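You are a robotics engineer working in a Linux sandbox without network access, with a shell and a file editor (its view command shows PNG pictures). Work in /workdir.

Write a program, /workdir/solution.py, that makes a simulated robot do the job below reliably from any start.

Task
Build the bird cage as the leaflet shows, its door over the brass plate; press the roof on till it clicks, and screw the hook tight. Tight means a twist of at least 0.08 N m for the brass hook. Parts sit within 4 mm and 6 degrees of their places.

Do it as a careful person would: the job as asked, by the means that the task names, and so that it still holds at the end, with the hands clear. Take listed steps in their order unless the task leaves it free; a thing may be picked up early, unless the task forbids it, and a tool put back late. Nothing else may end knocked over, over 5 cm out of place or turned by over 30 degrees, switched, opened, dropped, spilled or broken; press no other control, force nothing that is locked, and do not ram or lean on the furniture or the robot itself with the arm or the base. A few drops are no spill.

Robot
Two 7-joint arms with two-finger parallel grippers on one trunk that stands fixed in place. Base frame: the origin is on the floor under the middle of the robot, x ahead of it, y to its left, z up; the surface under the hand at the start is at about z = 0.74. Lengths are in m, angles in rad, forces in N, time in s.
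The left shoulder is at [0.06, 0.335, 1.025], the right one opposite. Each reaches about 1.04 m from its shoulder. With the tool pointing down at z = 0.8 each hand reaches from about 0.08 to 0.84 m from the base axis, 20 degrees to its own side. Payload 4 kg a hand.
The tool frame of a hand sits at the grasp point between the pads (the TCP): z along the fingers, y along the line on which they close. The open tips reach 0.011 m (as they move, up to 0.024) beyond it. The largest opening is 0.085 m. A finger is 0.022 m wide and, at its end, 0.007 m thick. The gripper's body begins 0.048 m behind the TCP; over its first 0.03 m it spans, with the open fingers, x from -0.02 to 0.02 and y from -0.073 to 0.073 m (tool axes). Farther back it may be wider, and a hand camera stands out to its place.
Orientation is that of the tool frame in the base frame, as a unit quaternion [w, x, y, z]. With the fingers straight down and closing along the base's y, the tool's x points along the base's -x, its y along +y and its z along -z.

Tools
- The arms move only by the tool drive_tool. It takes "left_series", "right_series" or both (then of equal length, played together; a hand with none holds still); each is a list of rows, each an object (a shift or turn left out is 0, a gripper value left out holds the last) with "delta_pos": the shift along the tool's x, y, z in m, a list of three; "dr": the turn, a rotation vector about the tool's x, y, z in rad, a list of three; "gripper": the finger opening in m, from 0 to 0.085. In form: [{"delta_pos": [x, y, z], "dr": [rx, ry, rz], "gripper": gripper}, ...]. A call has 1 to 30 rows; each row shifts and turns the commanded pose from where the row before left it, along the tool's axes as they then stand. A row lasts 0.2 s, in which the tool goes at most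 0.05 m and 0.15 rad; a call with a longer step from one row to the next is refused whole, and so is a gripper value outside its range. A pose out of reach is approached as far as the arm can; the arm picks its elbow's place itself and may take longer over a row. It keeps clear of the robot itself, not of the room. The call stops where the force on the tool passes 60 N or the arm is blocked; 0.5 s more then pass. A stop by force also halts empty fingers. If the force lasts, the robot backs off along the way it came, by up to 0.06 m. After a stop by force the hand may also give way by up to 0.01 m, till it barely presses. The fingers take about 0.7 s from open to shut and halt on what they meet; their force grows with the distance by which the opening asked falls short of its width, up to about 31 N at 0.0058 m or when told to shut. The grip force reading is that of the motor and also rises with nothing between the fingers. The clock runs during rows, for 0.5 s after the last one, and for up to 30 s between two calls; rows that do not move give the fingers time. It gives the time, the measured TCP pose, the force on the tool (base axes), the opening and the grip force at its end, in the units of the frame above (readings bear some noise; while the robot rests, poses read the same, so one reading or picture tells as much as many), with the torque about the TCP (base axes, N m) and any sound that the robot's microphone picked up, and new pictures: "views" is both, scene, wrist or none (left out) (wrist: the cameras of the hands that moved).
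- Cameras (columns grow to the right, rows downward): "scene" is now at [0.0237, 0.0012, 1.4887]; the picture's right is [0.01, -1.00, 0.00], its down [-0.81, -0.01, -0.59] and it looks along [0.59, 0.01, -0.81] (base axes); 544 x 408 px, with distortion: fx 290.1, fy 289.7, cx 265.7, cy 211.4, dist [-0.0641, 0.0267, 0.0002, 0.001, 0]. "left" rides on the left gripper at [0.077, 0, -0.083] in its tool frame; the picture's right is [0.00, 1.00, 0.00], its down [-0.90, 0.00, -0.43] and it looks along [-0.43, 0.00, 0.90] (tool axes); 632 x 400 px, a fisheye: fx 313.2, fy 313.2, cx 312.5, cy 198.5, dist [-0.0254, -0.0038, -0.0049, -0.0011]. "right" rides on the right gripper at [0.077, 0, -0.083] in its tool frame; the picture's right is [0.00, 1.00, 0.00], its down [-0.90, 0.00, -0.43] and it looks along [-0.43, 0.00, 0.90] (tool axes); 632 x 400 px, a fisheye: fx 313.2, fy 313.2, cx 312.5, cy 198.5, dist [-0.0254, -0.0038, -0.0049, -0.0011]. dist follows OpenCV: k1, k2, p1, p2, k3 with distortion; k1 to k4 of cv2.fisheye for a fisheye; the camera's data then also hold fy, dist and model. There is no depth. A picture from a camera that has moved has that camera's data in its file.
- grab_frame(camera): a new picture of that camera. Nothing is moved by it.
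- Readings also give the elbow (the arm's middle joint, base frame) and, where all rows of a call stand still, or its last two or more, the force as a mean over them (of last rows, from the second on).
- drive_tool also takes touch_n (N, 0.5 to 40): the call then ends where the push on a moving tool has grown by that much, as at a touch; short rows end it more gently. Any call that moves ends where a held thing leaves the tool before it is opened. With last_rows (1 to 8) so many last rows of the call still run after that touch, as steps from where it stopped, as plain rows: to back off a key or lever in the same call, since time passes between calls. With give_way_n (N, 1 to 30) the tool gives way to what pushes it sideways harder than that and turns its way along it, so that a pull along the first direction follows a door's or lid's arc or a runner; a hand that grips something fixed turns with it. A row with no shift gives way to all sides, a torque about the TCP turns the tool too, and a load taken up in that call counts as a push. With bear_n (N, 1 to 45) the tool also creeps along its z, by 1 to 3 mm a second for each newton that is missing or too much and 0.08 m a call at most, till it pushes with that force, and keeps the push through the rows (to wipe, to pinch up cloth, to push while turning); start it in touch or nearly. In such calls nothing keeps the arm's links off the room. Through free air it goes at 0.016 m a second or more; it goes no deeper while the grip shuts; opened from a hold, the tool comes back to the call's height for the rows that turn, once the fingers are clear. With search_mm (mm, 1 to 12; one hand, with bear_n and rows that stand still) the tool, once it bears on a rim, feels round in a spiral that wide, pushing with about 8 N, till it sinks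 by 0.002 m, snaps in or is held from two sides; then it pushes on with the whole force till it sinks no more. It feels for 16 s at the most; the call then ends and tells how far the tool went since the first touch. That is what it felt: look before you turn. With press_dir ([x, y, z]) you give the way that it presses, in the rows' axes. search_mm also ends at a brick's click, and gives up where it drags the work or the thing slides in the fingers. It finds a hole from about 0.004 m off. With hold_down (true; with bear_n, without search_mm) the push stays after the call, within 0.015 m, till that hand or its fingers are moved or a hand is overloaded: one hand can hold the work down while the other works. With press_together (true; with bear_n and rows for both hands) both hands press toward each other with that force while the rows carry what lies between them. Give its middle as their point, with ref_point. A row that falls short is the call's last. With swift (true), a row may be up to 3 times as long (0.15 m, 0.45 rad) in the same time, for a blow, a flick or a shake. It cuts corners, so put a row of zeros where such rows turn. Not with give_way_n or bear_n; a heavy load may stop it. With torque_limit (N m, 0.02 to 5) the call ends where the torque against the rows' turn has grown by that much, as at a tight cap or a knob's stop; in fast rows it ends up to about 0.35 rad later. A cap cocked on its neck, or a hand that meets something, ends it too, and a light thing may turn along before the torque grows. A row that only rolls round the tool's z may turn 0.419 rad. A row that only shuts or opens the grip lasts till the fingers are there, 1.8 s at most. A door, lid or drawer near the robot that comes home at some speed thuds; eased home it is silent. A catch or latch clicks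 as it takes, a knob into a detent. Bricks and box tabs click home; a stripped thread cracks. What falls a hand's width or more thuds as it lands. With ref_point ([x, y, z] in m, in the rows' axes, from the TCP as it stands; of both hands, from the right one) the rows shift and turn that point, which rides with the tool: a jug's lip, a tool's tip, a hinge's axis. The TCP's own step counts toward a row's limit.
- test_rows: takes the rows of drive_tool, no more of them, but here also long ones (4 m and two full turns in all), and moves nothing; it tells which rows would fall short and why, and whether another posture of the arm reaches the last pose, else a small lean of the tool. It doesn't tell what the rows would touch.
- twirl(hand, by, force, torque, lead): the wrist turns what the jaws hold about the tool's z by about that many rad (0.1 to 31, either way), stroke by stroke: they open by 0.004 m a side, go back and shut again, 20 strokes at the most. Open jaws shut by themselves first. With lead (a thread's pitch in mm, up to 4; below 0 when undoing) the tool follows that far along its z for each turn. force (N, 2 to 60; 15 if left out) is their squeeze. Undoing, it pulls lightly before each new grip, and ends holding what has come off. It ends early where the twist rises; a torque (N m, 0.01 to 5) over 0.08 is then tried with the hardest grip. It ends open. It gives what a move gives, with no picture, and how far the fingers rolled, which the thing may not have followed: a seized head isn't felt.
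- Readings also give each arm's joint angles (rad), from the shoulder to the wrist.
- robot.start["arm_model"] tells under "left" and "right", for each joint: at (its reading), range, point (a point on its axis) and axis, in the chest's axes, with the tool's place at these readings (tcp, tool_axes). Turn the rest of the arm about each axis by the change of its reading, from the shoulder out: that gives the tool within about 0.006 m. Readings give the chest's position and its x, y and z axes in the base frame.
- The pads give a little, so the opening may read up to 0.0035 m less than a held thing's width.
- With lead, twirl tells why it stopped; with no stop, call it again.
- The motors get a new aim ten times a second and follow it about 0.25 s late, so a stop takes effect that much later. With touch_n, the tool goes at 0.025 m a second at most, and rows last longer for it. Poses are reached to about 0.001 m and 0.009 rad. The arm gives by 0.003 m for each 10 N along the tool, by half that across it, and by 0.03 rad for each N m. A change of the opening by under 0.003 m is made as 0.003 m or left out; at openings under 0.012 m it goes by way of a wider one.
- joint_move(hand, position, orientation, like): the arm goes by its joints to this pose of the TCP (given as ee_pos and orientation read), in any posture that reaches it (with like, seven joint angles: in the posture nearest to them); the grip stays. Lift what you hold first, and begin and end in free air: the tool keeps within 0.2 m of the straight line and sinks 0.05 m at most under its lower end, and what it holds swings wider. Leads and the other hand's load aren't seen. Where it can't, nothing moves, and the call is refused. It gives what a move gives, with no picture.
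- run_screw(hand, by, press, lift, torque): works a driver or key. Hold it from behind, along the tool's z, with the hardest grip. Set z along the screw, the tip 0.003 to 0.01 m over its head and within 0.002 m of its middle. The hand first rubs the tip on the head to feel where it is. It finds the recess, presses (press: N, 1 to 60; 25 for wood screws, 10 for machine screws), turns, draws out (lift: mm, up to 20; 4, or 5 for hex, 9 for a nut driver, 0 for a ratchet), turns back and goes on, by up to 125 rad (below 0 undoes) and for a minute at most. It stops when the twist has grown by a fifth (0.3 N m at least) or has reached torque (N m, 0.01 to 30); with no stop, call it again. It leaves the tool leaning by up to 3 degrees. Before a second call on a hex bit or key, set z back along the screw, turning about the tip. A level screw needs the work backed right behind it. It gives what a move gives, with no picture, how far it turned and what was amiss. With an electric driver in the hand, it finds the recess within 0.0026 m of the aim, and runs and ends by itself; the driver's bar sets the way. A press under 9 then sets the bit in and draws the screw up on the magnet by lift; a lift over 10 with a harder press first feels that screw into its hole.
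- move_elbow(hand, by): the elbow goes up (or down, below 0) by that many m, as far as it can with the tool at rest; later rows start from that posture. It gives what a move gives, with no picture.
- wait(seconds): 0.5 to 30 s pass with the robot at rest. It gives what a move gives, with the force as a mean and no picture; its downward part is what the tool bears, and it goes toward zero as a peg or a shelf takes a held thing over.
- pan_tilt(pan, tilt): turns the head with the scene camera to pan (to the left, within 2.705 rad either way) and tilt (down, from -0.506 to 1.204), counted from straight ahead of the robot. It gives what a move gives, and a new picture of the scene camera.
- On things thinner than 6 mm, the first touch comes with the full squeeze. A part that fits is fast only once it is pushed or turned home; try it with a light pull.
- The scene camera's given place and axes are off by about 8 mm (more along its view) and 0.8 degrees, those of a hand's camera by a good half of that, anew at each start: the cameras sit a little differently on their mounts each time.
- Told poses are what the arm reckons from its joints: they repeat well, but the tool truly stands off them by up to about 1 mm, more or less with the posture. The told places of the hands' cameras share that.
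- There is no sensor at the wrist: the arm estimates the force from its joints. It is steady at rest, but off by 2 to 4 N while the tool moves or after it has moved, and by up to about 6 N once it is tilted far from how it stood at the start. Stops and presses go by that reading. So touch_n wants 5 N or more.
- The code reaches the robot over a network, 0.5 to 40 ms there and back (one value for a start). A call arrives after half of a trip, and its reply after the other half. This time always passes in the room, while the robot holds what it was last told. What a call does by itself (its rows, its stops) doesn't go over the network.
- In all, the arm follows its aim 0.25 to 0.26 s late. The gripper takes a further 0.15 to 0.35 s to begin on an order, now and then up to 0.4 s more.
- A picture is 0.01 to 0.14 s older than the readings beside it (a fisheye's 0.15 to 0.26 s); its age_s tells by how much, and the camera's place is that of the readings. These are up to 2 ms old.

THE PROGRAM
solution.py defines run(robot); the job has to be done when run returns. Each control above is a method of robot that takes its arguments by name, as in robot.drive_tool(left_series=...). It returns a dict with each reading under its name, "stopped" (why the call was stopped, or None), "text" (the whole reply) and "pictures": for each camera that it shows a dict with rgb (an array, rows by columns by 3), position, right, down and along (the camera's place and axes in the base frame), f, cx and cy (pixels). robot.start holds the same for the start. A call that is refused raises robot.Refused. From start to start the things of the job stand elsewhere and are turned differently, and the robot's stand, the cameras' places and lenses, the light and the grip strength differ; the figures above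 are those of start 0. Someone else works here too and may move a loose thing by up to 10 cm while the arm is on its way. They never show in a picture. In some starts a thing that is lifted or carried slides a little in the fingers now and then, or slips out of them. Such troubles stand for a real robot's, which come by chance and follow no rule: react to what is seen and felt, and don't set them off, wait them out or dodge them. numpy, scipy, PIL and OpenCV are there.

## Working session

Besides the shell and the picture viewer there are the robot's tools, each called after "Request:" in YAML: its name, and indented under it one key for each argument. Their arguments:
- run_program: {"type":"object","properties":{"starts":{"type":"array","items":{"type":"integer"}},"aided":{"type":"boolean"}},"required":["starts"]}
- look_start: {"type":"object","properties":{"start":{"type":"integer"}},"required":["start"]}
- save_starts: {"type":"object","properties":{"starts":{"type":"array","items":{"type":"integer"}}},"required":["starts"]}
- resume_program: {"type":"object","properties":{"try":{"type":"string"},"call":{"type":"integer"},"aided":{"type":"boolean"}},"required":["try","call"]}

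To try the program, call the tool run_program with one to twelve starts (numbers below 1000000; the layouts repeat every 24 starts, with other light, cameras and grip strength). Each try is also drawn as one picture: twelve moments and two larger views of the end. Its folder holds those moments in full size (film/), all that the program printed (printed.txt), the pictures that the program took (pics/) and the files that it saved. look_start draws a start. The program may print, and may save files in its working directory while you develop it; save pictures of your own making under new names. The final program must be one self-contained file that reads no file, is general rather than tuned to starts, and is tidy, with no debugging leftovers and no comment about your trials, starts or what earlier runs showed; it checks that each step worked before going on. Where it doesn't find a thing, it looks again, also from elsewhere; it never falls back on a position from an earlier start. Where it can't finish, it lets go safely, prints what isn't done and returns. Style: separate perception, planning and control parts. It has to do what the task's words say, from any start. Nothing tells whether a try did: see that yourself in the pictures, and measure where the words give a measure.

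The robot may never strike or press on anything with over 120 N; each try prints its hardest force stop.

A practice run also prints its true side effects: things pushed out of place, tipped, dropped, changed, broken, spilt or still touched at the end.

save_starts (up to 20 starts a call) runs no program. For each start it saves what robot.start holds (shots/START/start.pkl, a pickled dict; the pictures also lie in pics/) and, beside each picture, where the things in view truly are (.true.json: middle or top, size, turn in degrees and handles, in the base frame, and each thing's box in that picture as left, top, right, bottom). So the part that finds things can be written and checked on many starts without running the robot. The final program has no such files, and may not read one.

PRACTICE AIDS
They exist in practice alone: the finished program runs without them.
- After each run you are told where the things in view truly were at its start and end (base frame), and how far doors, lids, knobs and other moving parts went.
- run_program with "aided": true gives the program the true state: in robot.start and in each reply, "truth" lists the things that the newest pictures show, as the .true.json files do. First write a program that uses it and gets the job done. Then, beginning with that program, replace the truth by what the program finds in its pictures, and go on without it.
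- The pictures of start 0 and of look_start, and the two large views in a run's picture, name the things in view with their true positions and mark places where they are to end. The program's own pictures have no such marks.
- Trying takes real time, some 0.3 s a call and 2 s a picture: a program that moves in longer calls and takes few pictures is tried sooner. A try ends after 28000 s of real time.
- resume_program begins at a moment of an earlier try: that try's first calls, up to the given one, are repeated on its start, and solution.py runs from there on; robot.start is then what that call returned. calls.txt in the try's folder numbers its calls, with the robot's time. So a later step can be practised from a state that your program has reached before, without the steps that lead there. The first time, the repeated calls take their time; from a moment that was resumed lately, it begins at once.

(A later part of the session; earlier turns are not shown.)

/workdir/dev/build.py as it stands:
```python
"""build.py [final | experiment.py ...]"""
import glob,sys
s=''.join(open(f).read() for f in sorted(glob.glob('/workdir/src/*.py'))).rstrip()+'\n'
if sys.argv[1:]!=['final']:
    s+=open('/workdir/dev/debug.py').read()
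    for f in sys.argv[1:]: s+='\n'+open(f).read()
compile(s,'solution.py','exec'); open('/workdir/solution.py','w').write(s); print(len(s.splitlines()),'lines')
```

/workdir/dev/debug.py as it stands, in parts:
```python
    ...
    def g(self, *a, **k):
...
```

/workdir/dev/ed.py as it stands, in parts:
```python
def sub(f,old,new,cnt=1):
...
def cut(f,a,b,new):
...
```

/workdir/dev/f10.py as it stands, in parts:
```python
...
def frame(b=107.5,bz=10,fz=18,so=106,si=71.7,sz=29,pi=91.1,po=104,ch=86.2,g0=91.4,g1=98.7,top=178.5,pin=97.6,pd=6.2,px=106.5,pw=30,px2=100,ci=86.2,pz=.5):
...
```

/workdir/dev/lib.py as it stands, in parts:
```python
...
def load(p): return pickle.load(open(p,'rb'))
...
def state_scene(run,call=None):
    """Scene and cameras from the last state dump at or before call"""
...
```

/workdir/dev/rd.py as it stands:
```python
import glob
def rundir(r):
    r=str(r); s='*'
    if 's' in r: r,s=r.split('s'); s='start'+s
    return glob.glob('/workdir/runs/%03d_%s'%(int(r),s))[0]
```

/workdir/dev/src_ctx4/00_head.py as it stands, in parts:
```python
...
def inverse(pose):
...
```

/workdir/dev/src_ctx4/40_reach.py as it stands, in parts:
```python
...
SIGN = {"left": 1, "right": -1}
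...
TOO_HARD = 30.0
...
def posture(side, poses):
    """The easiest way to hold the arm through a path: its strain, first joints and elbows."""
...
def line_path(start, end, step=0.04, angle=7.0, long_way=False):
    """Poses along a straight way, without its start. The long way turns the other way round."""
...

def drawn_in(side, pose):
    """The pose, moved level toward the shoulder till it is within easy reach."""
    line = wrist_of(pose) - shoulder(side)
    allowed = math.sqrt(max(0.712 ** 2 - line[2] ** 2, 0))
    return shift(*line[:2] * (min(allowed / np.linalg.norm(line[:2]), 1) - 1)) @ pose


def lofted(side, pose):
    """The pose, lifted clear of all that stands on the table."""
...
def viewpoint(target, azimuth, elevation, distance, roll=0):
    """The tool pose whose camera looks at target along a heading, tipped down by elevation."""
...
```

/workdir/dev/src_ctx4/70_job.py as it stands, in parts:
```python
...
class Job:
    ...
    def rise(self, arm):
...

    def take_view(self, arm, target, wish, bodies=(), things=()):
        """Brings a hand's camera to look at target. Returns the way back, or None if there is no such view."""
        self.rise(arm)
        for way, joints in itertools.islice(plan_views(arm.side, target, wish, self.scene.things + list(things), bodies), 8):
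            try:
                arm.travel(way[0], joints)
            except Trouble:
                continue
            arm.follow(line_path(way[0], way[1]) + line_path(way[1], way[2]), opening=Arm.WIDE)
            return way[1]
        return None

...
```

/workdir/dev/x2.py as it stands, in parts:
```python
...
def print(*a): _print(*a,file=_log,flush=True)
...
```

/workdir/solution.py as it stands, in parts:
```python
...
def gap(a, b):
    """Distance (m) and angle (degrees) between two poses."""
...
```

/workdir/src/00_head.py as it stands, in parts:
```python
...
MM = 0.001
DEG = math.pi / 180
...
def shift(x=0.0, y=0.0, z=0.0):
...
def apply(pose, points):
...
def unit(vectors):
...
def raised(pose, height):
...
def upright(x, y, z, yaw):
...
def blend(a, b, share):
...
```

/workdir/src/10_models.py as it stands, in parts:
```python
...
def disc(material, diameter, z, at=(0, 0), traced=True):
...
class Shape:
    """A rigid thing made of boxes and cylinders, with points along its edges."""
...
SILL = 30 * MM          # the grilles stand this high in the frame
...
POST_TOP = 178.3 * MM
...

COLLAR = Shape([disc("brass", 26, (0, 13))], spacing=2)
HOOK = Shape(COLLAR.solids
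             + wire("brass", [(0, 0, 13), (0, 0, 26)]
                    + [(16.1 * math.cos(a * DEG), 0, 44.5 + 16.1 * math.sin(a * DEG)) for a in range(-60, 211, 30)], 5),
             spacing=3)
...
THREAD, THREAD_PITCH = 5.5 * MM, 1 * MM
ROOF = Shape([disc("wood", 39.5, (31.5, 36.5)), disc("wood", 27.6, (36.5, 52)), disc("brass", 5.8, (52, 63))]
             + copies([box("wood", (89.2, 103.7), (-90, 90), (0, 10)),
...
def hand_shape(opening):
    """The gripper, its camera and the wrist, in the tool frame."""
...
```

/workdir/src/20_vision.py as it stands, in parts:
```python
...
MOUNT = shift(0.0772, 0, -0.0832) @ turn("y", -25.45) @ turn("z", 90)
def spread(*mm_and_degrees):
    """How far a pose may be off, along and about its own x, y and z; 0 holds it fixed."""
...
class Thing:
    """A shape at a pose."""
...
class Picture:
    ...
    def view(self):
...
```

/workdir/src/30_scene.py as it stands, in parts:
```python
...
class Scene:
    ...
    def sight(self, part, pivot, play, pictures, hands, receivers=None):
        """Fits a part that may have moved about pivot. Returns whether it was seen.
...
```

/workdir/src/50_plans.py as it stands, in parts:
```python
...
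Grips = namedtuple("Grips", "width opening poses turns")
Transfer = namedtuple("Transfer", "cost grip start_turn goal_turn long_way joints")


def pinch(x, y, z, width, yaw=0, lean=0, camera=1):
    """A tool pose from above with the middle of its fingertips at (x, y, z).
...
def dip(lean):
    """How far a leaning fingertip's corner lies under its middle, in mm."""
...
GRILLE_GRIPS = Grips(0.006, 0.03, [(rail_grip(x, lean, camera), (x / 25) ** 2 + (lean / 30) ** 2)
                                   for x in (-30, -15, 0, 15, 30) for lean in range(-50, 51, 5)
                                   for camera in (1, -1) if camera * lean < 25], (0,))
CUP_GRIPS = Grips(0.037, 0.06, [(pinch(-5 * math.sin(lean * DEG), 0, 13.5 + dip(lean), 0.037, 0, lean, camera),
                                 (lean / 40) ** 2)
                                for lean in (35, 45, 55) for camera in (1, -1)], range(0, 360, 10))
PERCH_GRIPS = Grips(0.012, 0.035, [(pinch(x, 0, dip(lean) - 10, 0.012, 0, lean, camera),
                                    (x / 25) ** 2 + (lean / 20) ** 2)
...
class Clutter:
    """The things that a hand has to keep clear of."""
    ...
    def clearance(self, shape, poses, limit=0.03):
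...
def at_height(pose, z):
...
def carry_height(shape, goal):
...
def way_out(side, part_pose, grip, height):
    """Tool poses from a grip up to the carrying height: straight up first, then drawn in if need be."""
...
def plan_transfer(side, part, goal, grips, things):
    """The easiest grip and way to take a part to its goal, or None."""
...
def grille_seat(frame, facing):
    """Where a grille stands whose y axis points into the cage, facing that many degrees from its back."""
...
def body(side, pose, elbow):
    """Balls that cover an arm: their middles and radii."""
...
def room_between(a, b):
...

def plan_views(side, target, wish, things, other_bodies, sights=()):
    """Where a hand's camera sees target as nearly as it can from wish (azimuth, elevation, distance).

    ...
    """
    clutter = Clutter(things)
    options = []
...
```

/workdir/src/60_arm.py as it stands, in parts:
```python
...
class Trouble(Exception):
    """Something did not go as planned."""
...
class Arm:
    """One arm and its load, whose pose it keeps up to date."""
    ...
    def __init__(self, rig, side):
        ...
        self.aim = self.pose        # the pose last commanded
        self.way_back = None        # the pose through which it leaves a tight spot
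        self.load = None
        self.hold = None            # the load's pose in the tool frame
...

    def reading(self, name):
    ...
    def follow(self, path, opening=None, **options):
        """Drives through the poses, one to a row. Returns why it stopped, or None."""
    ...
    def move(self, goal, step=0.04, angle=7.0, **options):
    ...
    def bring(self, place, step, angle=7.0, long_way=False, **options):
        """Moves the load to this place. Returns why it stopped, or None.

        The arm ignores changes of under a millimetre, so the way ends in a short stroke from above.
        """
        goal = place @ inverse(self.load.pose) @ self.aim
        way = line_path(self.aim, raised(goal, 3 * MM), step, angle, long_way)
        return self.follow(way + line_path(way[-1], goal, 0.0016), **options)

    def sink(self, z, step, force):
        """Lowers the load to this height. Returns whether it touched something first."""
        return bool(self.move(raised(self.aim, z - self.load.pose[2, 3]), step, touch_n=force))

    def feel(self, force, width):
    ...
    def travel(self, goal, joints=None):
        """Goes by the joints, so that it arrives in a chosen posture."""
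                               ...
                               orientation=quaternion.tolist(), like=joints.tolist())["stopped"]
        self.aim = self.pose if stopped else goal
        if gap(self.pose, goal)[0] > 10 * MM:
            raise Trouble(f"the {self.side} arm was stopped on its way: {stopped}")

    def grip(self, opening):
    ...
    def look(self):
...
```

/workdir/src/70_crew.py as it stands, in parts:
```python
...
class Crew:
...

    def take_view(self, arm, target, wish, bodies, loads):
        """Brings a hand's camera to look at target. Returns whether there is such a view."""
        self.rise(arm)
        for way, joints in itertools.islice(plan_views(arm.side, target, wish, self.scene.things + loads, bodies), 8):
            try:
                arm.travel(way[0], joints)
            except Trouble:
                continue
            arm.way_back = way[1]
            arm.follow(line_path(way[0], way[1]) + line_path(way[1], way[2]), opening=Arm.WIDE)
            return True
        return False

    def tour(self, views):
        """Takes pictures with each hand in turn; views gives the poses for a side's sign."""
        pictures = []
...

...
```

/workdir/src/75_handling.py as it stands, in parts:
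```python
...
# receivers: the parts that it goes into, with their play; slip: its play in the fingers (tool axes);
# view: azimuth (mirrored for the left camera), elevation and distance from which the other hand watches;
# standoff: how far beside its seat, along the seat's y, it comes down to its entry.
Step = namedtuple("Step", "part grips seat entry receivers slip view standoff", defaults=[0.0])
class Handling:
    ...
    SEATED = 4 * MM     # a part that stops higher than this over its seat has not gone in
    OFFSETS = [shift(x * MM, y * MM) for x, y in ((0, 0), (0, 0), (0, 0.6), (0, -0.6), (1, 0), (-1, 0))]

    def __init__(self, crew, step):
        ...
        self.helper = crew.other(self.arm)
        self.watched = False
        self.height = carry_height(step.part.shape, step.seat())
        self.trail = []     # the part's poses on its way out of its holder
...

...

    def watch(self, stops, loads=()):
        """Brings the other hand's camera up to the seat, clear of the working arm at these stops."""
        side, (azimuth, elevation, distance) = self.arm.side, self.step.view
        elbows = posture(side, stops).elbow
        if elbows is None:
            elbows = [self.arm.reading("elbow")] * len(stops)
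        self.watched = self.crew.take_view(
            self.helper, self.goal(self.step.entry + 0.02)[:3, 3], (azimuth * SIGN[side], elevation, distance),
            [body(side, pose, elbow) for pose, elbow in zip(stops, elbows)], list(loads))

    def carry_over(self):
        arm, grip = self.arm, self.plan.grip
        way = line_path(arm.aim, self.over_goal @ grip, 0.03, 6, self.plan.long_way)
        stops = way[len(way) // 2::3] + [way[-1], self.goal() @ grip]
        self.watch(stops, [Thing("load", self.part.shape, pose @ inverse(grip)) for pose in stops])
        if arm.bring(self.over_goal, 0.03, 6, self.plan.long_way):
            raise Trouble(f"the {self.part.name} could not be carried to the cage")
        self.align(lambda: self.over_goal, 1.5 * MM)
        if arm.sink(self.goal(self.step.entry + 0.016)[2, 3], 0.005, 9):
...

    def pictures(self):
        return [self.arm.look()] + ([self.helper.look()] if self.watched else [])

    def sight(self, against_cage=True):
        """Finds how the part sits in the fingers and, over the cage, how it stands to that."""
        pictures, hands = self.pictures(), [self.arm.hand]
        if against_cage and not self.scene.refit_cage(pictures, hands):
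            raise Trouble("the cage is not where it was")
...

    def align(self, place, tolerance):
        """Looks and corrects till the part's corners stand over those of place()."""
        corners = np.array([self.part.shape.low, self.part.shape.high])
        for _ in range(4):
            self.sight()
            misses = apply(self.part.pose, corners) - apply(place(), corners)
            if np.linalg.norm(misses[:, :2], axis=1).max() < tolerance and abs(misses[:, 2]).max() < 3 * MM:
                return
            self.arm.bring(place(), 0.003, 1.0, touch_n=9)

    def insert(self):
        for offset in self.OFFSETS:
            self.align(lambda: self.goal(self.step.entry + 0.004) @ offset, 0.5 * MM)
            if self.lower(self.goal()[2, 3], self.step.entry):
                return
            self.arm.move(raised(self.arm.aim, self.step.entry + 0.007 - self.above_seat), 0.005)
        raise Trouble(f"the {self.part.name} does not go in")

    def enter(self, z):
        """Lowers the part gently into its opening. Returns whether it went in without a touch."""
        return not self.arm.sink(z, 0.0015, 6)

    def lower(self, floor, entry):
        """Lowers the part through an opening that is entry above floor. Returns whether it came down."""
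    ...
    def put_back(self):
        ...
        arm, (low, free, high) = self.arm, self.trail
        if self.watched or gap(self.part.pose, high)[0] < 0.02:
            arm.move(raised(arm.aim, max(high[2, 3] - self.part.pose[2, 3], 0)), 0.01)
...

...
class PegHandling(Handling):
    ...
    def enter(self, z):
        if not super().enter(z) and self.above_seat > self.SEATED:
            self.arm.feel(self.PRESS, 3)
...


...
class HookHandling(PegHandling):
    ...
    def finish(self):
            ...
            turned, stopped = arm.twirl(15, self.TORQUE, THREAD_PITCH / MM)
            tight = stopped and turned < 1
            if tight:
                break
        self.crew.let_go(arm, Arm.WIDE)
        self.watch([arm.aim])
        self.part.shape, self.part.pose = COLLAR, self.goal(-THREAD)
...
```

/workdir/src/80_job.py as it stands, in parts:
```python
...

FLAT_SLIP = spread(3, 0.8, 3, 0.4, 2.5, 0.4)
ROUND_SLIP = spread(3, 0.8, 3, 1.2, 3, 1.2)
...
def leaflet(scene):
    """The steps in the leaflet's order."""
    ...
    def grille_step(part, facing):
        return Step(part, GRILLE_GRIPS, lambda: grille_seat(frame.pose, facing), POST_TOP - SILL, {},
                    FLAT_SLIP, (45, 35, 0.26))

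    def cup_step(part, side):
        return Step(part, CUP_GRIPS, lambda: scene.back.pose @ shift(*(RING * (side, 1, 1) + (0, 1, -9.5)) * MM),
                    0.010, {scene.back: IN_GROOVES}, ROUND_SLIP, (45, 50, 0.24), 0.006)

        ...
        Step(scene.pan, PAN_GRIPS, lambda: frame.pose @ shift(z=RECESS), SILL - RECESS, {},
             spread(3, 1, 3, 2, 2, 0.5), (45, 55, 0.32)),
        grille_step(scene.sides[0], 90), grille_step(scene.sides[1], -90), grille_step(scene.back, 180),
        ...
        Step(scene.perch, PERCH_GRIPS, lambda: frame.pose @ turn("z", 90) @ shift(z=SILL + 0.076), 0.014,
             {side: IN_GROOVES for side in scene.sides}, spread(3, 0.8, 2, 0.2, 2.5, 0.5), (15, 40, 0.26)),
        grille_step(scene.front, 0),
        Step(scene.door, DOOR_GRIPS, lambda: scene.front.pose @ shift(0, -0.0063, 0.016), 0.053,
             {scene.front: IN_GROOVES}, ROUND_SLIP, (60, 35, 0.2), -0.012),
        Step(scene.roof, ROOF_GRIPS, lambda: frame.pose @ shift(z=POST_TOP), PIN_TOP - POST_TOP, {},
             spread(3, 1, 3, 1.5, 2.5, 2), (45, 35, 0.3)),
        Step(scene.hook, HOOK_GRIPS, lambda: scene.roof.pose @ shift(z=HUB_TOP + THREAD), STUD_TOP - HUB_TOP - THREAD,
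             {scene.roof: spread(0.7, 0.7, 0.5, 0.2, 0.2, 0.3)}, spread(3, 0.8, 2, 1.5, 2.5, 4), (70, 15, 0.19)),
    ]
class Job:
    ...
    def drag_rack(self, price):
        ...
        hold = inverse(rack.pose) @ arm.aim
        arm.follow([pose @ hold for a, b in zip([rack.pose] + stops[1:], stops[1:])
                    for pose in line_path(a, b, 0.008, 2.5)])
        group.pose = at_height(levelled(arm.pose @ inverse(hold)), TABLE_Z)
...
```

```bash
cd /workdir; cat dev/ed.py; cat > /tmp/e.py <<'E'
exec(open('dev/ed.py').read())
# models
sub(M,'COLLAR = Shape([disc("brass", 26, (0, 13))], spacing=2)','COLLAR = Shape([disc("brass", 25.8, (0, 12))], spacing=2)')
sub(M,'[(0, 0, 13), (0, 0, 26)]','[(0, 0, 12), (0, 0, 26)]')
sub(M,'for a in range(-60, 211, 30)], 5),','for a in range(-60, 211, 30)], 4.5),')
sub(M,'disc("brass", 5.8, (52, 63))','disc("brass", 4.6, (52, 63))')
# cups
cut(P,'CUP_GRIPS = ','PERCH_GRIPS = ','''CUP_GRIPS = Grips(0.037, 0.06, [(pinch(-5 * math.sin(lean * DEG), 0, 13.5 + dip(lean), 0.037, 0, lean, -1),
                                 (lean / 40) ** 2) for lean in (35, 45, 55)], range(0, 360, 10))
''')
sub(P,'''Transfer = namedtuple("Transfer", "cost grip start_turn goal_turn long_way joints")
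''','''Transfer = namedtuple("Transfer", "cost grip start_turn goal_turn long_way joints")
# How the left camera looks at a place (the right one's is mirrored); a second look is taken sweep degrees further round.
View = namedtuple("View", "azimuth elevation distance sweep", defaults=[0])
''')
s=open(P).read(); s=s[:s.index('def plan_views')]+'''def plan_views(side, target, wish, things, other_bodies):
    """Where a hand's camera sees target as nearly as it can from the wished view.

    Yields the way there, the arc on to the second look and the joints to begin with, the best first.
    """
    clutter, sign = Clutter(things), SIGN[side]
    options = []
    for across, up, back, roll, share in itertools.product(range(-45, 46, 15), (-15, 0, 15), (0, 0.04, 0.08),
                                                           (0, 180, 45, -45, 135, -135), (1, 0.6, 0)[:3 if wish.sweep else 1]):
        sweep = wish.sweep * share
        arc = [viewpoint(target, sign * (wish.azimuth + across + further), wish.elevation + up, wish.distance + back, roll)
               for further in np.linspace(0, sweep, math.ceil(abs(sweep) / 15) + 1)]
        standoff = shift(*unit((arc[0] @ MOUNT)[:3, 3] - target) * 0.06) @ arc[0]
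        way = [lofted(side, standoff), standoff]
        strain, joints, elbows = posture(side, way + arc)
        cost = strain + (across / 15) ** 2 + (up / 15) ** 2 + back / 0.03 + (roll % 180 > 0) + 12 * (1 - share) ** 2
        if cost < TOO_HARD:
            options.append((cost, way, arc, joints, elbows[len(way):]))
    for _, way, arc, joints, elbows in sorted(options, key=lambda option: option[0]):
        bodies = [body(side, pose, elbow) for pose, elbow in zip(arc, elbows)]
        if (all(room_between(own, other) > 0.025 and own[0][:, 2].min() > 0.8 for own in bodies for other in other_bodies)
                and clutter.clearance(hand_shape(0.085), way + arc) > 0.025):
            yield way, arc, joints


'''
open(P,'w').write(s)
sub(R,'''def drawn_in(side, pose):''','''def path_through(poses, step=0.04, angle=7.0):
    return [pose for a, b in zip(poses, poses[1:]) for pose in line_path(a, b, step, angle)]


def drawn_in(side, pose):''')
# crew
cut(C,'    def take_view(','    def tour(','''    def take_view(self, arm, target, wish, bodies, loads):
        """Brings a hand's camera to look at target. Returns the arc that it can look from; it may be empty."""
        self.rise(arm)
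        views = plan_views(arm.side, target, wish, self.scene.things + loads, bodies)
        for way, arc, joints in itertools.islice(views, 8):
            try:
                arm.travel(way[0], joints)
            except Trouble:
                continue
            arm.way_back = way[1]
            arm.follow(path_through(way + arc[:1]), opening=Arm.WIDE)
            return arc
        return []

''')
# arm
sub(A,'''        self.way_back = None        # the pose through which it leaves a tight spot
''','''        self.lag = np.eye(4)        # from the pose reached to the pose commanded, on average
        self.way_back = None        # the pose through which it leaves a tight spot
''')
sub(A,'''        The arm ignores changes of under a millimetre, so the way ends in a short stroke from above.
        """
        goal = place @ inverse(self.load.pose) @ self.aim
''','''        Each move misses its aim a little by chance, so only the average miss is made up for.
        The arm ignores changes of under a millimetre, so the way ends in a short stroke from above.
        """
        self.lag = blend(self.lag, inverse(self.pose) @ self.aim, 0.2)
        goal = place @ inverse(self.hold) @ self.lag
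''')
sub(A,'''        return bool(self.move(raised(self.aim, z - self.load.pose[2, 3]), step, touch_n=force))
''','''        top = self.aim
        touched = bool(self.move(raised(top, z - self.load.pose[2, 3]), step, touch_n=force))
        if touched:
            self.aim = at_height(top, self.pose[2, 3])
        return touched
''')
sub(A,'''        self.aim = self.pose if stopped else goal
''','''        self.aim, self.lag = self.pose if stopped else goal, np.eye(4)
''')
s=open(A).read().rstrip('\n')+'''

    def look_along(self, arc):
        """Takes a picture at each end of an arc of poses, and comes back to its first one."""
        pictures = [self.look() for _ in arc[:1]]
        if len(arc) > 1:
            self.follow(path_through(arc))
            pictures.append(self.look())
            self.follow(path_through(arc[::-1]))
        return pictures


'''
open(A,'w').write(s)
# handling
sub(H,'# view: azimuth (mirrored for the left camera), elevation and distance from which the other hand watches;','# view: from where the other hand watches;')
sub(H,'''    OFFSETS = [shift(x * MM, y * MM) for x, y in ((0, 0), (0, 0), (0, 0.6), (0, -0.6), (1, 0), (-1, 0))]
''','''    OFFSETS = [upright(x * MM, y * MM, 0, yaw) for x, y, yaw in (
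        (0, 0, 0), (0, 0, 0), (0, 0.6, 0), (0, -0.6, 0), (1.2, 0, 0), (-1.2, 0, 0),
        (0, 1.2, 0), (0, -1.2, 0), (0, 0, 0.4), (0, 0, -0.4), (0, 1.8, 0), (0, -1.8, 0))]
''')
sub(H,'''        self.watched = False
''','''        self.lookout = []   # the helper's arc of views
''')
cut(H,'    def watch(','    def carry_over(','''    def watch(self, stops, loads=()):
        """Brings the other hand's camera up to the seat, clear of the working arm at these stops."""
        elbows = posture(self.arm.side, stops).elbow
        if elbows is None:
            elbows = [self.arm.reading("elbow")] * len(stops)
        bodies = [body(self.arm.side, pose, elbow) for pose, elbow in zip(stops, elbows)]
        target = self.goal(self.step.entry + 0.02)[:3, 3]
        self.lookout = self.crew.take_view(self.helper, target, self.step.view, bodies, list(loads))

''')
sub(H,'self.align(lambda: self.over_goal, 1.5 * MM)','self.align(lambda: self.over_goal, 3 * MM)')
sub(H,'return [self.arm.look()] + ([self.helper.look()] if self.watched else [])','return [self.arm.look()] + self.helper.look_along(self.lookout)')
sub(H,'if self.watched or gap','if self.lookout or gap')
cut(H,'    def align(','    def enter(','''    def align(self, place, tolerance):
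        """Looks and moves the part to place(), till none of its corners has had far to go."""
        corners = np.array([self.part.shape.low, self.part.shape.high])
        for _ in range(3):
            self.sight()
            misses = np.linalg.norm(apply(self.part.pose, corners) - apply(place(), corners), axis=1)
            self.arm.bring(place(), 0.003, 1.0, touch_n=9)
            if misses.max() < tolerance:
                return

    def insert(self):
        hover = self.step.entry + 0.005
        for offset in self.OFFSETS:
            self.align(lambda: self.goal(hover) @ offset, 3 * MM)
            if self.lower(self.goal()[2, 3], self.step.entry):
                return
            self.arm.move(raised(self.arm.aim, max(hover - self.above_seat, 3 * MM)), 0.005)
        raise Trouble(f"the {self.part.name} does not go in")

''')
sub(H,'if not super().enter(z) and self.above_seat > self.SEATED:','if not super().enter(z) and self.above_seat > 1.2 * MM:')
sub(H,'''            tight = stopped and turned < 1
            if tight:
                break
''','''            tight = stopped and turned < 1
            if tight or arm.opening < self.step.grips.width:
                break
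''')
# job
sub(J,'FLAT_SLIP = spread(3, 0.8, 3, 0.4, 2.5, 0.4)','FLAT_SLIP = spread(3, 0.8, 3, 0.8, 2.5, 0.8)')
sub(J,'''        return Step(part, GRILLE_GRIPS, lambda: grille_seat(frame.pose, facing), POST_TOP - SILL, {},
                    FLAT_SLIP, (45, 35, 0.26))''','''        view = View(-15, 40, 0.26, -50) if facing % 180 else View(-75, 40, 0.26, 50)
        return Step(part, GRILLE_GRIPS, lambda: grille_seat(frame.pose, facing), POST_TOP - SILL, {}, FLAT_SLIP, view)''')
s=open(J).read()
for a in ('45, 50, 0.24','45, 55, 0.32','15, 40, 0.26','60, 35, 0.2','45, 35, 0.3'):
    assert '(%s)'%a in s; s=s.replace('(%s)'%a,'View(-%s)'%a)
s=s.replace('(70, 15, 0.19)','View(-40, 15, 0.19)')
open(J,'w').write(s)
sub(J,'''        arm.follow([pose @ hold for a, b in zip([rack.pose] + stops[1:], stops[1:])
                    for pose in line_path(a, b, 0.008, 2.5)])''','''        arm.follow([pose @ hold for pose in path_through([rack.pose] + stops[1:], 0.008, 2.5)])''')
E
python3 /tmp/e.py; cat > dev/p2.py <<'E'
exec(open('/workdir/dev/lib.py').read())
import time
class FakeArm:
    def __init__(s,side): s.side=side
for run in sys.argv[1:]:
  for f in sorted(glob.glob(rundir(run)+'/state_*.pkl'),key=lambda f:int(f.split('_')[-1][:-4])):
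    n=int(f.split('_')[-1][:-4]); s,cams=state_scene(run,n); step=leaflet(s)[-load(f)['left']]
    side='left' if step.part.pose[1,3]>0 else 'right'; other='right' if side=='left' else 'left'
    if step.part in s.sides[1:]+[s.back]:
        D=state_scene(run,[m for m in sorted(int(g.split('_')[-1][:-4]) for g in glob.glob(rundir(run)+'/state_*.pkl')) if m>n][0])[0] if step.part is s.sides[1] else s
        step.part.pose=D.rack.pose@inverse(s.rack.pose)@step.part.pose
        for t in (s.rack,s.front,s.back):
            if t is not step.part: t.pose={x.name:x for x in D.things}[t.name].pose
    plan=plan_transfer(side,step.part,step.seat(),step.grips,s.things)
    if plan is None: print(step.part.name,'no plan'); continue
    goal=step.seat()@plan.goal_turn; h=carry_height(step.part.shape,step.seat()); grip=plan.grip
    high=way_out(side,step.part.pose@plan.start_turn,grip,h)[2]; way=line_path(high,at_height(goal,h)@grip,0.03,6,plan.long_way)
    stops=way[len(way)//2::3]+[way[-1],goal@grip]; el=posture(side,stops).elbow; step.part.pose=high@inverse(grip)
    target=raised(goal,step.entry+.02)[:3,3]; t=time.time(); o=[]
    for w,arc,j in itertools.islice(plan_views(other,target,step.view,s.things+[Thing('l',step.part.shape,p@inverse(grip)) for p in stops],[body(side,p,e) for p,e in zip(stops,el)]),3):
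        d=[target-(a@MOUNT)[:3,3] for a in (arc[0],arc[-1])]
        o.append('az%.0f..%.0f el%.0f d%.2f%s'%(*[math.degrees(math.atan2(v[1],v[0])) for v in d],math.degrees(math.asin(-unit(d[0])[2])),np.linalg.norm(d[0]),'^' if arc[0][2,0]>0 else 'v'))
    print(run,step.part.name[:12],'lean%.0f'%math.degrees(math.acos(-grip[2,2])),' | '.join(o),'%.1fs'%(time.time()-t),flush=True)
E
OMP_NUM_THREADS=1 python3 dev/p2.py 30s5 30s7
```

```text
def sub(f,old,new,cnt=1):
    f='/workdir/'+f; s=open(f).read(); assert old in s,(f,old); open(f,'w').write(s.replace(old,new) if cnt==0 else s.replace(old,new,cnt))
def cut(f,a,b,new):
    f='/workdir/'+f; s=open(f).read(); i=s.index(a); j=s.index(b,i) if b else len(s); open(f,'w').write(s[:i]+new+s[j:])
M,V,S,R,P,A,J=['src/%s.py'%n for n in('10_models','20_vision','30_scene','40_reach','50_plans','60_arm','70_job')]
C,H,J,Q='src/70_crew.py','src/75_handling.py','src/80_job.py','src/25_search.py'
30s5 floor pan lean0 az60..60 el55 d0.32^ | az60..60 el40 d0.32^ | az45..45 el40 d0.32^ 0.1s
30s5 first side g lean30 az30..60 el40 d0.30^ | az45..75 el40 d0.26^ | az30..60 el40 d0.34^ 0.4s
30s5 second side  lean35 az45..95 el25 d0.34v | az45..75 el40 d0.30^ | az45..75 el25 d0.34v 0.4s
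30s5 back grille lean50 az75..25 el40 d0.26^ | az75..25 el25 d0.26v | az75..25 el40 d0.26^ 0.3s
30s5 first seed c lean35 az-60..-60 el50 d0.28^ | az-45..-45 el50 d0.32^ | az-45..-45 el50 d0.28^ 0.1s
30s5 first seed c lean35 az-60..-60 el50 d0.28^ | az-45..-45 el50 d0.32^ | az-45..-45 el50 d0.28^ 0.1s
30s5 second seed  lean45 az-60..-60 el50 d0.32^ | az-60..-60 el35 d0.32^ | az-60..-60 el35 d0.32^ 0.1s
30s5 perch lean0 az15..15 el25 d0.26v | az15..15 el40 d0.30v | az0..0 el40 d0.26^ 0.1s
30s5 front grille lean35 az90..40 el25 d0.26v | az75..25 el25 d0.26v | az75..25 el25 d0.26v 0.3s
30s5 sliding door lean20 az-60..-60 el20 d0.28v | az-75..-75 el35 d0.28^ | az-60..-60 el35 d0.28^ 0.1s
30s5 roof lean10 az-45..-45 el35 d0.30v | az-60..-60 el35 d0.30v | az-45..-45 el20 d0.30v 0.1s
30s5 hook lean0 az-40..-40 el15 d0.23v | az-55..-55 el15 d0.23v | az-25..-25 el15 d0.23v 0.1s
30s7 floor pan lean0 az60..60 el40 d0.32^ | az60..60 el55 d0.36^ | az45..45 el55 d0.36^ 0.1s
30s7 first side g lean30 az30..80 el25 d0.34v | az30..60 el25 d0.34v | az30..60 el40 d0.30^ 0.4s
30s7 second side  lean35 az45..75 el40 d0.26^ | az45..95 el25 d0.34v | az45..75 el40 d0.30^ 0.4s
30s7 back grille lean50 az75..25 el40 d0.26^ | az75..25 el25 d0.26v | az75..25 el40 d0.26^ 0.3s
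30s7 first seed c lean35 az-45..-45 el50 d0.28^ | az-60..-60 el50 d0.28^ | az-45..-45 el50 d0.32^ 0.1s
30s7 second seed  lean45 az-60..-60 el50 d0.32^ | az-60..-60 el35 d0.32^ | az-60..-60 el35 d0.32^ 0.1s
30s7 perch lean0 az15..15 el25 d0.26v | az15..15 el40 d0.30v | az0..0 el40 d0.26^ 0.1s
30s7 front grille lean5 az90..40 el25 d0.26v | az75..25 el25 d0.26v | az75..25 el25 d0.26v 0.4s
30s7 sliding door lean15 az-60..-60 el20 d0.28v | az-75..-75 el35 d0.28^ | az-60..-60 el35 d0.28^ 0.2s
30s7 roof lean10 az-45..-45 el35 d0.30v | az-60..-60 el35 d0.30v | az-45..-45 el20 d0.30v 0.1s
30s7 hook lean0 az-40..-40 el15 d0.23v | az-55..-55 el15 d0.23v | az-40..-40 el15 d0.27v 0.1s
```

```bash
cd /workdir; cat > /tmp/e.py <<'E'
s=open('dev/p2.py').read()
s=s[:s.index("    for w,arc,j in itertools")]+'''    if 'side' not in step.part.name: continue
    B=[body(side,p,e) for p,e in zip(stops,el)]; cl=Clutter(s.things+[Thing('l',step.part.shape,p@inverse(grip)) for p in stops]); print(step.part.name,'lean%.0f'%math.degrees(math.acos(-grip[2,2])))
    for az in (0,15,30):
      for e in (10,25,40):
        o=[]
        for d in (.22,.28,.34):
          for roll in (0,45,90,135,180,-45,-90,-135):
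            v=viewpoint(target,az,e,d,roll); st,j,elb=posture(other,[v])
            if st<15:
                own=body(other,v,elb[0]); r=min(room_between(own,b) for b in B[:-1]); r2=room_between(own,B[-1]); c=cl.clearance(hand_shape(.085),[v],.05)
                if min(r,r2)>-0.01 and c>.015: o.append('d%.2f r%d s%.0f room%.0f/%.0f c%.0f'%(d,roll,st,r*1000,r2*1000,c*1000))
        print(' az',az,'el',e,'; '.join(o))
'''
open('dev/t2.py','w').write(s)
E
python3 /tmp/e.py; OMP_NUM_THREADS=1 python3 dev/t2.py 30s5
```

```text
first side grille lean30
 az 0 el 10 d0.22 r0 s1 room66/17 c33; d0.28 r0 s1 room64/56 c50; d0.28 r45 s1 room54/44 c50; d0.28 r90 s0 room70/17 c50; d0.28 r135 s0 room90/-1 c50; d0.28 r180 s1 room93/6 c50; d0.34 r0 s3 room115/106 c50; d0.34 r45 s0 room96/87 c50; d0.34 r90 s0 room94/61 c50; d0.34 r135 s0 room98/45 c50; d0.34 r180 s1 room138/52 c50
 az 0 el 25 d0.22 r0 s3 room37/1 c42; d0.28 r45 s1 room82/13 c50; d0.34 r45 s1 room122/44 c50; d0.34 r90 s0 room47/11 c50
 az 0 el 40 d0.34 r45 s1 room74/-5 c50
 az 15 el 10 d0.22 r45 s1 room43/-2 c20; d0.28 r45 s5 room58/40 c50; d0.28 r90 s2 room81/14 c50; d0.28 r135 s2 room91/4 c50
 az 15 el 25 d0.34 r90 s0 room94/7 c50; d0.34 r135 s0 room78/-2 c50; d0.34 r180 s0 room76/-3 c50; d0.34 r-135 s0 room79/-0 c50
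 az 15 el 40 
 az 30 el 10 d0.22 r-45 s2 room104/21 c29; d0.22 r-90 s0 room69/1 c50; d0.28 r-45 s8 room135/65 c50; d0.28 r-90 s1 room106/43 c50; d0.28 r-135 s1 room95/19 c50; d0.34 r-90 s3 room153/89 c50; d0.34 r-135 s4 room137/67 c50
 az 30 el 25 d0.22 r-45 s1 room75/10 c39; d0.28 r-90 s1 room66/18 c50; d0.34 r135 s0 room84/20 c50; d0.34 r180 s0 room84/18 c50; d0.34 r-90 s0 room104/53 c50; d0.34 r-135 s0 room85/23 c50
 az 30 el 40 d0.22 r-45 s0 room44/-4 c39; d0.28 r-45 s1 room57/22 c50; d0.28 r-90 s1 room24/-0 c50; d0.34 r-45 s1 room86/48 c50; d0.34 r-90 s1 room52/21 c50
second side grille lean35
 az 0 el 10 d0.22 r0 s1 room104/-1 c33; d0.28 r0 s1 room114/40 c50; d0.28 r45 s1 room79/22 c50; d0.28 r90 s0 room14/-8 c50; d0.28 r-45 s1 room112/21 c50; d0.28 r-90 s3 room92/-8 c50; d0.34 r0 s1 room142/81 c50; d0.34 r45 s1 room64/61 c50; d0.34 r180 s0 room77/17 c50; d0.34 r-45 s1 room144/61 c50; d0.34 r-135 s1 room113/14 c50
 az 0 el 25 d0.28 r0 s0 room115/10 c50; d0.28 r45 s1 room38/-10 c50; d0.28 r-45 s0 room85/-10 c50; d0.34 r0 s1 room136/38 c50; d0.34 r45 s1 room13/7 c50; d0.34 r-45 s0 room109/16 c50
 az 0 el 40 
 az 15 el 10 d0.28 r0 s1 room117/38 c50; d0.28 r45 s1 room115/15 c50; d0.28 r-45 s11 room108/36 c50; d0.34 r0 s1 room125/81 c50; d0.34 r45 s1 room133/57 c50; d0.34 r90 s0 room101/29 c50; d0.34 r135 s0 room105/22 c50; d0.34 r180 s1 room120/27 c50
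 az 15 el 25 d0.28 r0 s0 room114/7 c50; d0.34 r0 s2 room135/37 c50; d0.34 r45 s1 room107/8 c50
 az 15 el 40 d0.34 r-45 s3 room63/6 c50
 az 30 el 10 d0.22 r-90 s0 room61/-3 c22; d0.28 r0 s10 room124/44 c38; d0.28 r45 s1 room110/20 c50; d0.28 r90 s0 room93/-3 c50; d0.28 r135 s0 room80/2 c50; d0.28 r180 s0 room82/-4 c50; d0.28 r-45 s6 room125/54 c45; d0.28 r-90 s5 room95/33 c44; d0.28 r-135 s1 room81/4 c48; d0.34 r45 s2 room129/65 c50; d0.34 r90 s0 room131/43 c50; d0.34 r135 s0 room121/46 c50; d0.34 r180 s1 room128/42 c50
 az 30 el 25 d0.22 r-45 s1 room68/0 c23; d0.22 r-90 s0 room29/-8 c47; d0.28 r-90 s0 room54/15 c50; d0.34 r45 s4 room110/20 c50; d0.34 r90 s1 room78/-4 c50; d0.34 r135 s0 room67/-7 c50; d0.34 r180 s0 room65/-5 c50; d0.34 r-90 s2 room90/44 c50; d0.34 r-135 s0 room68/11 c50
 az 30 el 40 d0.28 r-45 s0 room47/9 c50; d0.28 r-90 s1 room12/7 c50; d0.34 r-45 s3 room75/33 c50; d0.34 r-90 s1 room40/26 c50; d0.34 r-135 s0 room9/-9 c50
```

```bash
cd /workdir; cat > /tmp/e.py <<'E'
exec(open('dev/ed.py').read())
sub(P,"# How the left camera looks at a place (the right one's is mirrored); a second look is taken sweep degrees further round.",
 "# How the left camera looks at a place; the right one's is mirrored. With a sweep, it waits and\n# first looks that many degrees further round, and swings over for a second look.")
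s=open(P).read(); s=s[:s.index('def plan_views')]+'''def plan_views(side, target, wish, things, passing, hovering):
    """Where a hand's camera sees target as nearly as it can from the wished view.

    It waits clear of the other arm's passing bodies, and sweeps clear of the hovering one.
    Yields the way there, the arc of the sweep and the joints to begin with, the best first.
    """
    clutter, options = Clutter(things), []
    for across, up, back, roll, share in itertools.product(range(-45, 46, 15), (-15, 0, 15), (0, 0.04, 0.08),
                                                           range(0, 360, 45), (1, 0.6, 0) if wish.sweep else (1,)):
        sweep = wish.sweep * share
        azimuths = SIGN[side] * (wish.azimuth + across + np.linspace(sweep, 0, math.ceil(abs(sweep) / 15) + 1))
        arc = [viewpoint(target, azimuth, wish.elevation + up, wish.distance + back, roll) for azimuth in azimuths]
        standoff = shift(*unit((arc[0] @ MOUNT)[:3, 3] - target) * 0.06) @ arc[0]
        way = [lofted(side, standoff), standoff]
        strain, joints, elbows = posture(side, way + arc)
        cost = strain + (across / 12) ** 2 + (up / 15) ** 2 + back / 0.03 + (roll % 180 > 0) + 12 * (1 - share) ** 2
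        if cost < TOO_HARD:
            options.append((cost, way, arc, joints, elbows[len(way):]))
    for _, way, arc, joints, elbows in sorted(options, key=lambda option: option[0]):
        own = [body(side, pose, elbow) for pose, elbow in zip(arc, elbows)]
        rooms = [room_between(own[0], other) for other in passing] + [room_between(one, hovering) for one in own]
        if min(rooms) > 0.025 and min(middles[:, 2].min() for middles, _ in own) > 0.8:
            if clutter.clearance(hand_shape(0.085), way + arc) > 0.025:
                yield way, arc, joints


'''
open(P,'w').write(s)
sub(C,'def take_view(self, arm, target, wish, bodies, loads):','def take_view(self, arm, target, wish, loads, passing, hovering):')
sub(C,'self.scene.things + loads, bodies)','self.scene.things + loads, passing, hovering)')
cut(H,'    def watch(','    def carry_over(','''    def watch(self, hover, passing=()):
        """Brings the other hand's camera up to the seat, clear of the working arm and its load at these poses."""
        stops = [*passing, hover]
        elbows = posture(self.arm.side, stops).elbow
        if elbows is None:
            elbows = [self.arm.reading("elbow")] * len(stops)
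        bodies = [body(self.arm.side, pose, elbow) for pose, elbow in zip(stops, elbows)]
        loads = [Thing("load", self.part.shape, pose @ self.arm.hold) for pose in stops if self.arm.load]
        target = self.goal(self.step.entry + 0.02)[:3, 3]
        self.lookout = self.crew.take_view(self.helper, target, self.step.view, loads, bodies, bodies[-1])

''')
sub(H,'''        stops = way[len(way) // 2::3] + [way[-1], self.goal() @ grip]
        self.watch(stops, [Thing("load", self.part.shape, pose @ inverse(grip)) for pose in stops])
''','''        self.watch(self.goal(self.step.entry) @ grip, way[len(way) // 2::3] + [way[-1], self.goal() @ grip])
''')
sub(H,'self.watch([arm.aim])','self.watch(arm.aim)')
sub(H,'''    def pictures(self):
        return [self.arm.look()] + self.helper.look_along(self.lookout)

''','')
sub(H,'''        pictures, hands = self.pictures(), [self.arm.hand]
        if against_cage''','''        pictures, hands = [self.arm.look()] + self.helper.look_along(self.lookout), [self.arm.hand]
        if against_cage''')
sub(H,'''        pictures, hands = self.pictures(), [self.arm.hand]
        self.scene.refit_cage''','''        pictures, hands = [self.arm.look()] + self.helper.look_along(self.lookout[:1]), [self.arm.hand]
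        self.scene.refit_cage''')
sub(J,'View(-15, 40, 0.26, -50) if facing % 180 else View(-75, 40, 0.26, 50)','View(-12, 28, 0.26, -50) if facing % 180 else View(-75, 35, 0.26, 50)')
s=open('dev/p2.py').read()
s=s.replace("stops=way[len(way)//2::3]+[way[-1],goal@grip];","stops=way[len(way)//2::3]+[way[-1],goal@grip,raised(goal,step.entry)@grip];").replace("[body(side,p,e) for p,e in zip(stops,el)]),3)","[body(side,p,e) for p,e in zip(stops,el)],body(side,stops[-1],el[-1])),3)").replace("'^' if arc[0][2,0]>0 else 'v'","' %.1f'%arc[0][2,0]")
open('dev/p2.py','w').write(s)
E
python3 /tmp/e.py; OMP_NUM_THREADS=1 python3 dev/p2.py 30s5 30s7 
```

```text
30s5 floor pan lean0 az45..45 el40 d0.32 0.8 | az60..60 el55 d0.32 0.7 | az60..60 el40 d0.32 1.0 0.2s
30s5 first side g lean30 az77..27 el28 d0.30 -0.6 | az62..12 el28 d0.30 -0.6 | az62..12 el28 d0.30 -0.4 0.4s
30s5 second side  lean35 az62..12 el13 d0.26 -0.5 | az62..12 el13 d0.26 -0.5 | az77..27 el13 d0.26 -0.8 0.5s
30s5 back grille lean50 az25..75 el35 d0.26 0.8 | az25..75 el20 d0.26 -0.7 | az25..75 el50 d0.26 0.9 0.5s
30s5 first seed c lean35 az-45..-45 el50 d0.32 0.9 | az-45..-45 el50 d0.28 0.7 | az-60..-60 el50 d0.28 0.9 0.2s
30s5 first seed c lean35 az-45..-45 el50 d0.32 0.9 | az-45..-45 el50 d0.28 0.7 | az-60..-60 el50 d0.28 0.9 0.2s
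30s5 second seed  lean45 az-60..-60 el50 d0.32 0.7 | az-60..-60 el35 d0.32 1.0 | az-60..-60 el35 d0.32 0.8 0.2s
30s5 perch lean0 az15..15 el25 d0.26 -0.6 | az15..15 el40 d0.30 -0.4 | az15..15 el40 d0.26 0.8 0.2s
30s5 front grille lean35 az25..75 el20 d0.26 -0.7 | az40..90 el35 d0.30 -0.5 | az45..75 el20 d0.26 -0.7 0.5s
30s5 sliding door lean20 az-60..-60 el35 d0.28 0.2 | az-60..-60 el20 d0.28 -0.7 | az-60..-60 el35 d0.28 0.8 0.2s
30s5 roof lean10 az-45..-45 el35 d0.30 -0.5 | az-45..-45 el20 d0.30 -0.7 | az-45..-45 el35 d0.34 -0.5 0.2s
30s5 hook lean0 az-40..-40 el15 d0.23 -0.8 | az-40..-40 el15 d0.23 0.1 | az-40..-40 el15 d0.27 -0.8 0.2s
30s7 floor pan lean0 az60..60 el40 d0.32 1.0 | az45..45 el55 d0.36 0.7 | az60..60 el55 d0.36 0.9 0.2s
30s7 first side g lean30 az77..27 el28 d0.30 -0.6 | az62..12 el28 d0.30 -0.6 | az62..12 el28 d0.30 -0.4 0.5s
30s7 second side  lean35 az62..12 el28 d0.26 0.2 | az62..12 el43 d0.26 0.8 | az62..12 el13 d0.26 -0.5 0.5s
30s7 back grille lean50 az25..75 el35 d0.26 0.8 | az25..75 el20 d0.26 -0.7 | az25..75 el50 d0.26 0.9 0.5s
30s7 first seed c lean35 az-45..-45 el50 d0.28 0.9 | az-45..-45 el50 d0.32 0.9 | az-45..-45 el50 d0.28 0.7 0.2s
30s7 second seed  lean45 az-60..-60 el50 d0.32 0.7 | az-60..-60 el35 d0.32 1.0 | az-60..-60 el35 d0.32 0.8 0.2s
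30s7 perch lean0 az15..15 el25 d0.26 -0.6 | az15..15 el40 d0.30 -0.4 | az15..15 el40 d0.26 0.8 0.2s
30s7 front grille lean5 az25..75 el20 d0.26 -0.7 | az40..90 el35 d0.30 -0.5 | az45..75 el20 d0.26 -0.7 0.5s
30s7 sliding door lean15 az-60..-60 el35 d0.28 0.2 | az-60..-60 el20 d0.28 -0.7 | az-60..-60 el35 d0.28 0.8 0.1s
30s7 roof lean10 az-45..-45 el35 d0.30 -0.5 | az-45..-45 el20 d0.30 -0.7 | az-45..-45 el35 d0.34 -0.5 0.2s
30s7 hook lean0 az-40..-40 el15 d0.23 -0.8 | az-40..-40 el15 d0.23 0.1 | az-40..-40 el15 d0.27 -0.8 0.2s
```

```bash
cd /workdir; cat > /tmp/e.py <<'E'
exec(open('dev/ed.py').read())
sub(H,'if self.lookout or gap(self.part.pose, high)[0] < 0.02:','if np.linalg.norm((self.part.pose - low)[:2, 3]) > 0.01:')
E
python3 /tmp/e.py; python3 dev/build.py; python3 -m pyflakes solution.py 2>&1 | head
```

```text
2051 lines
python3.13: No module named pyflakes
```

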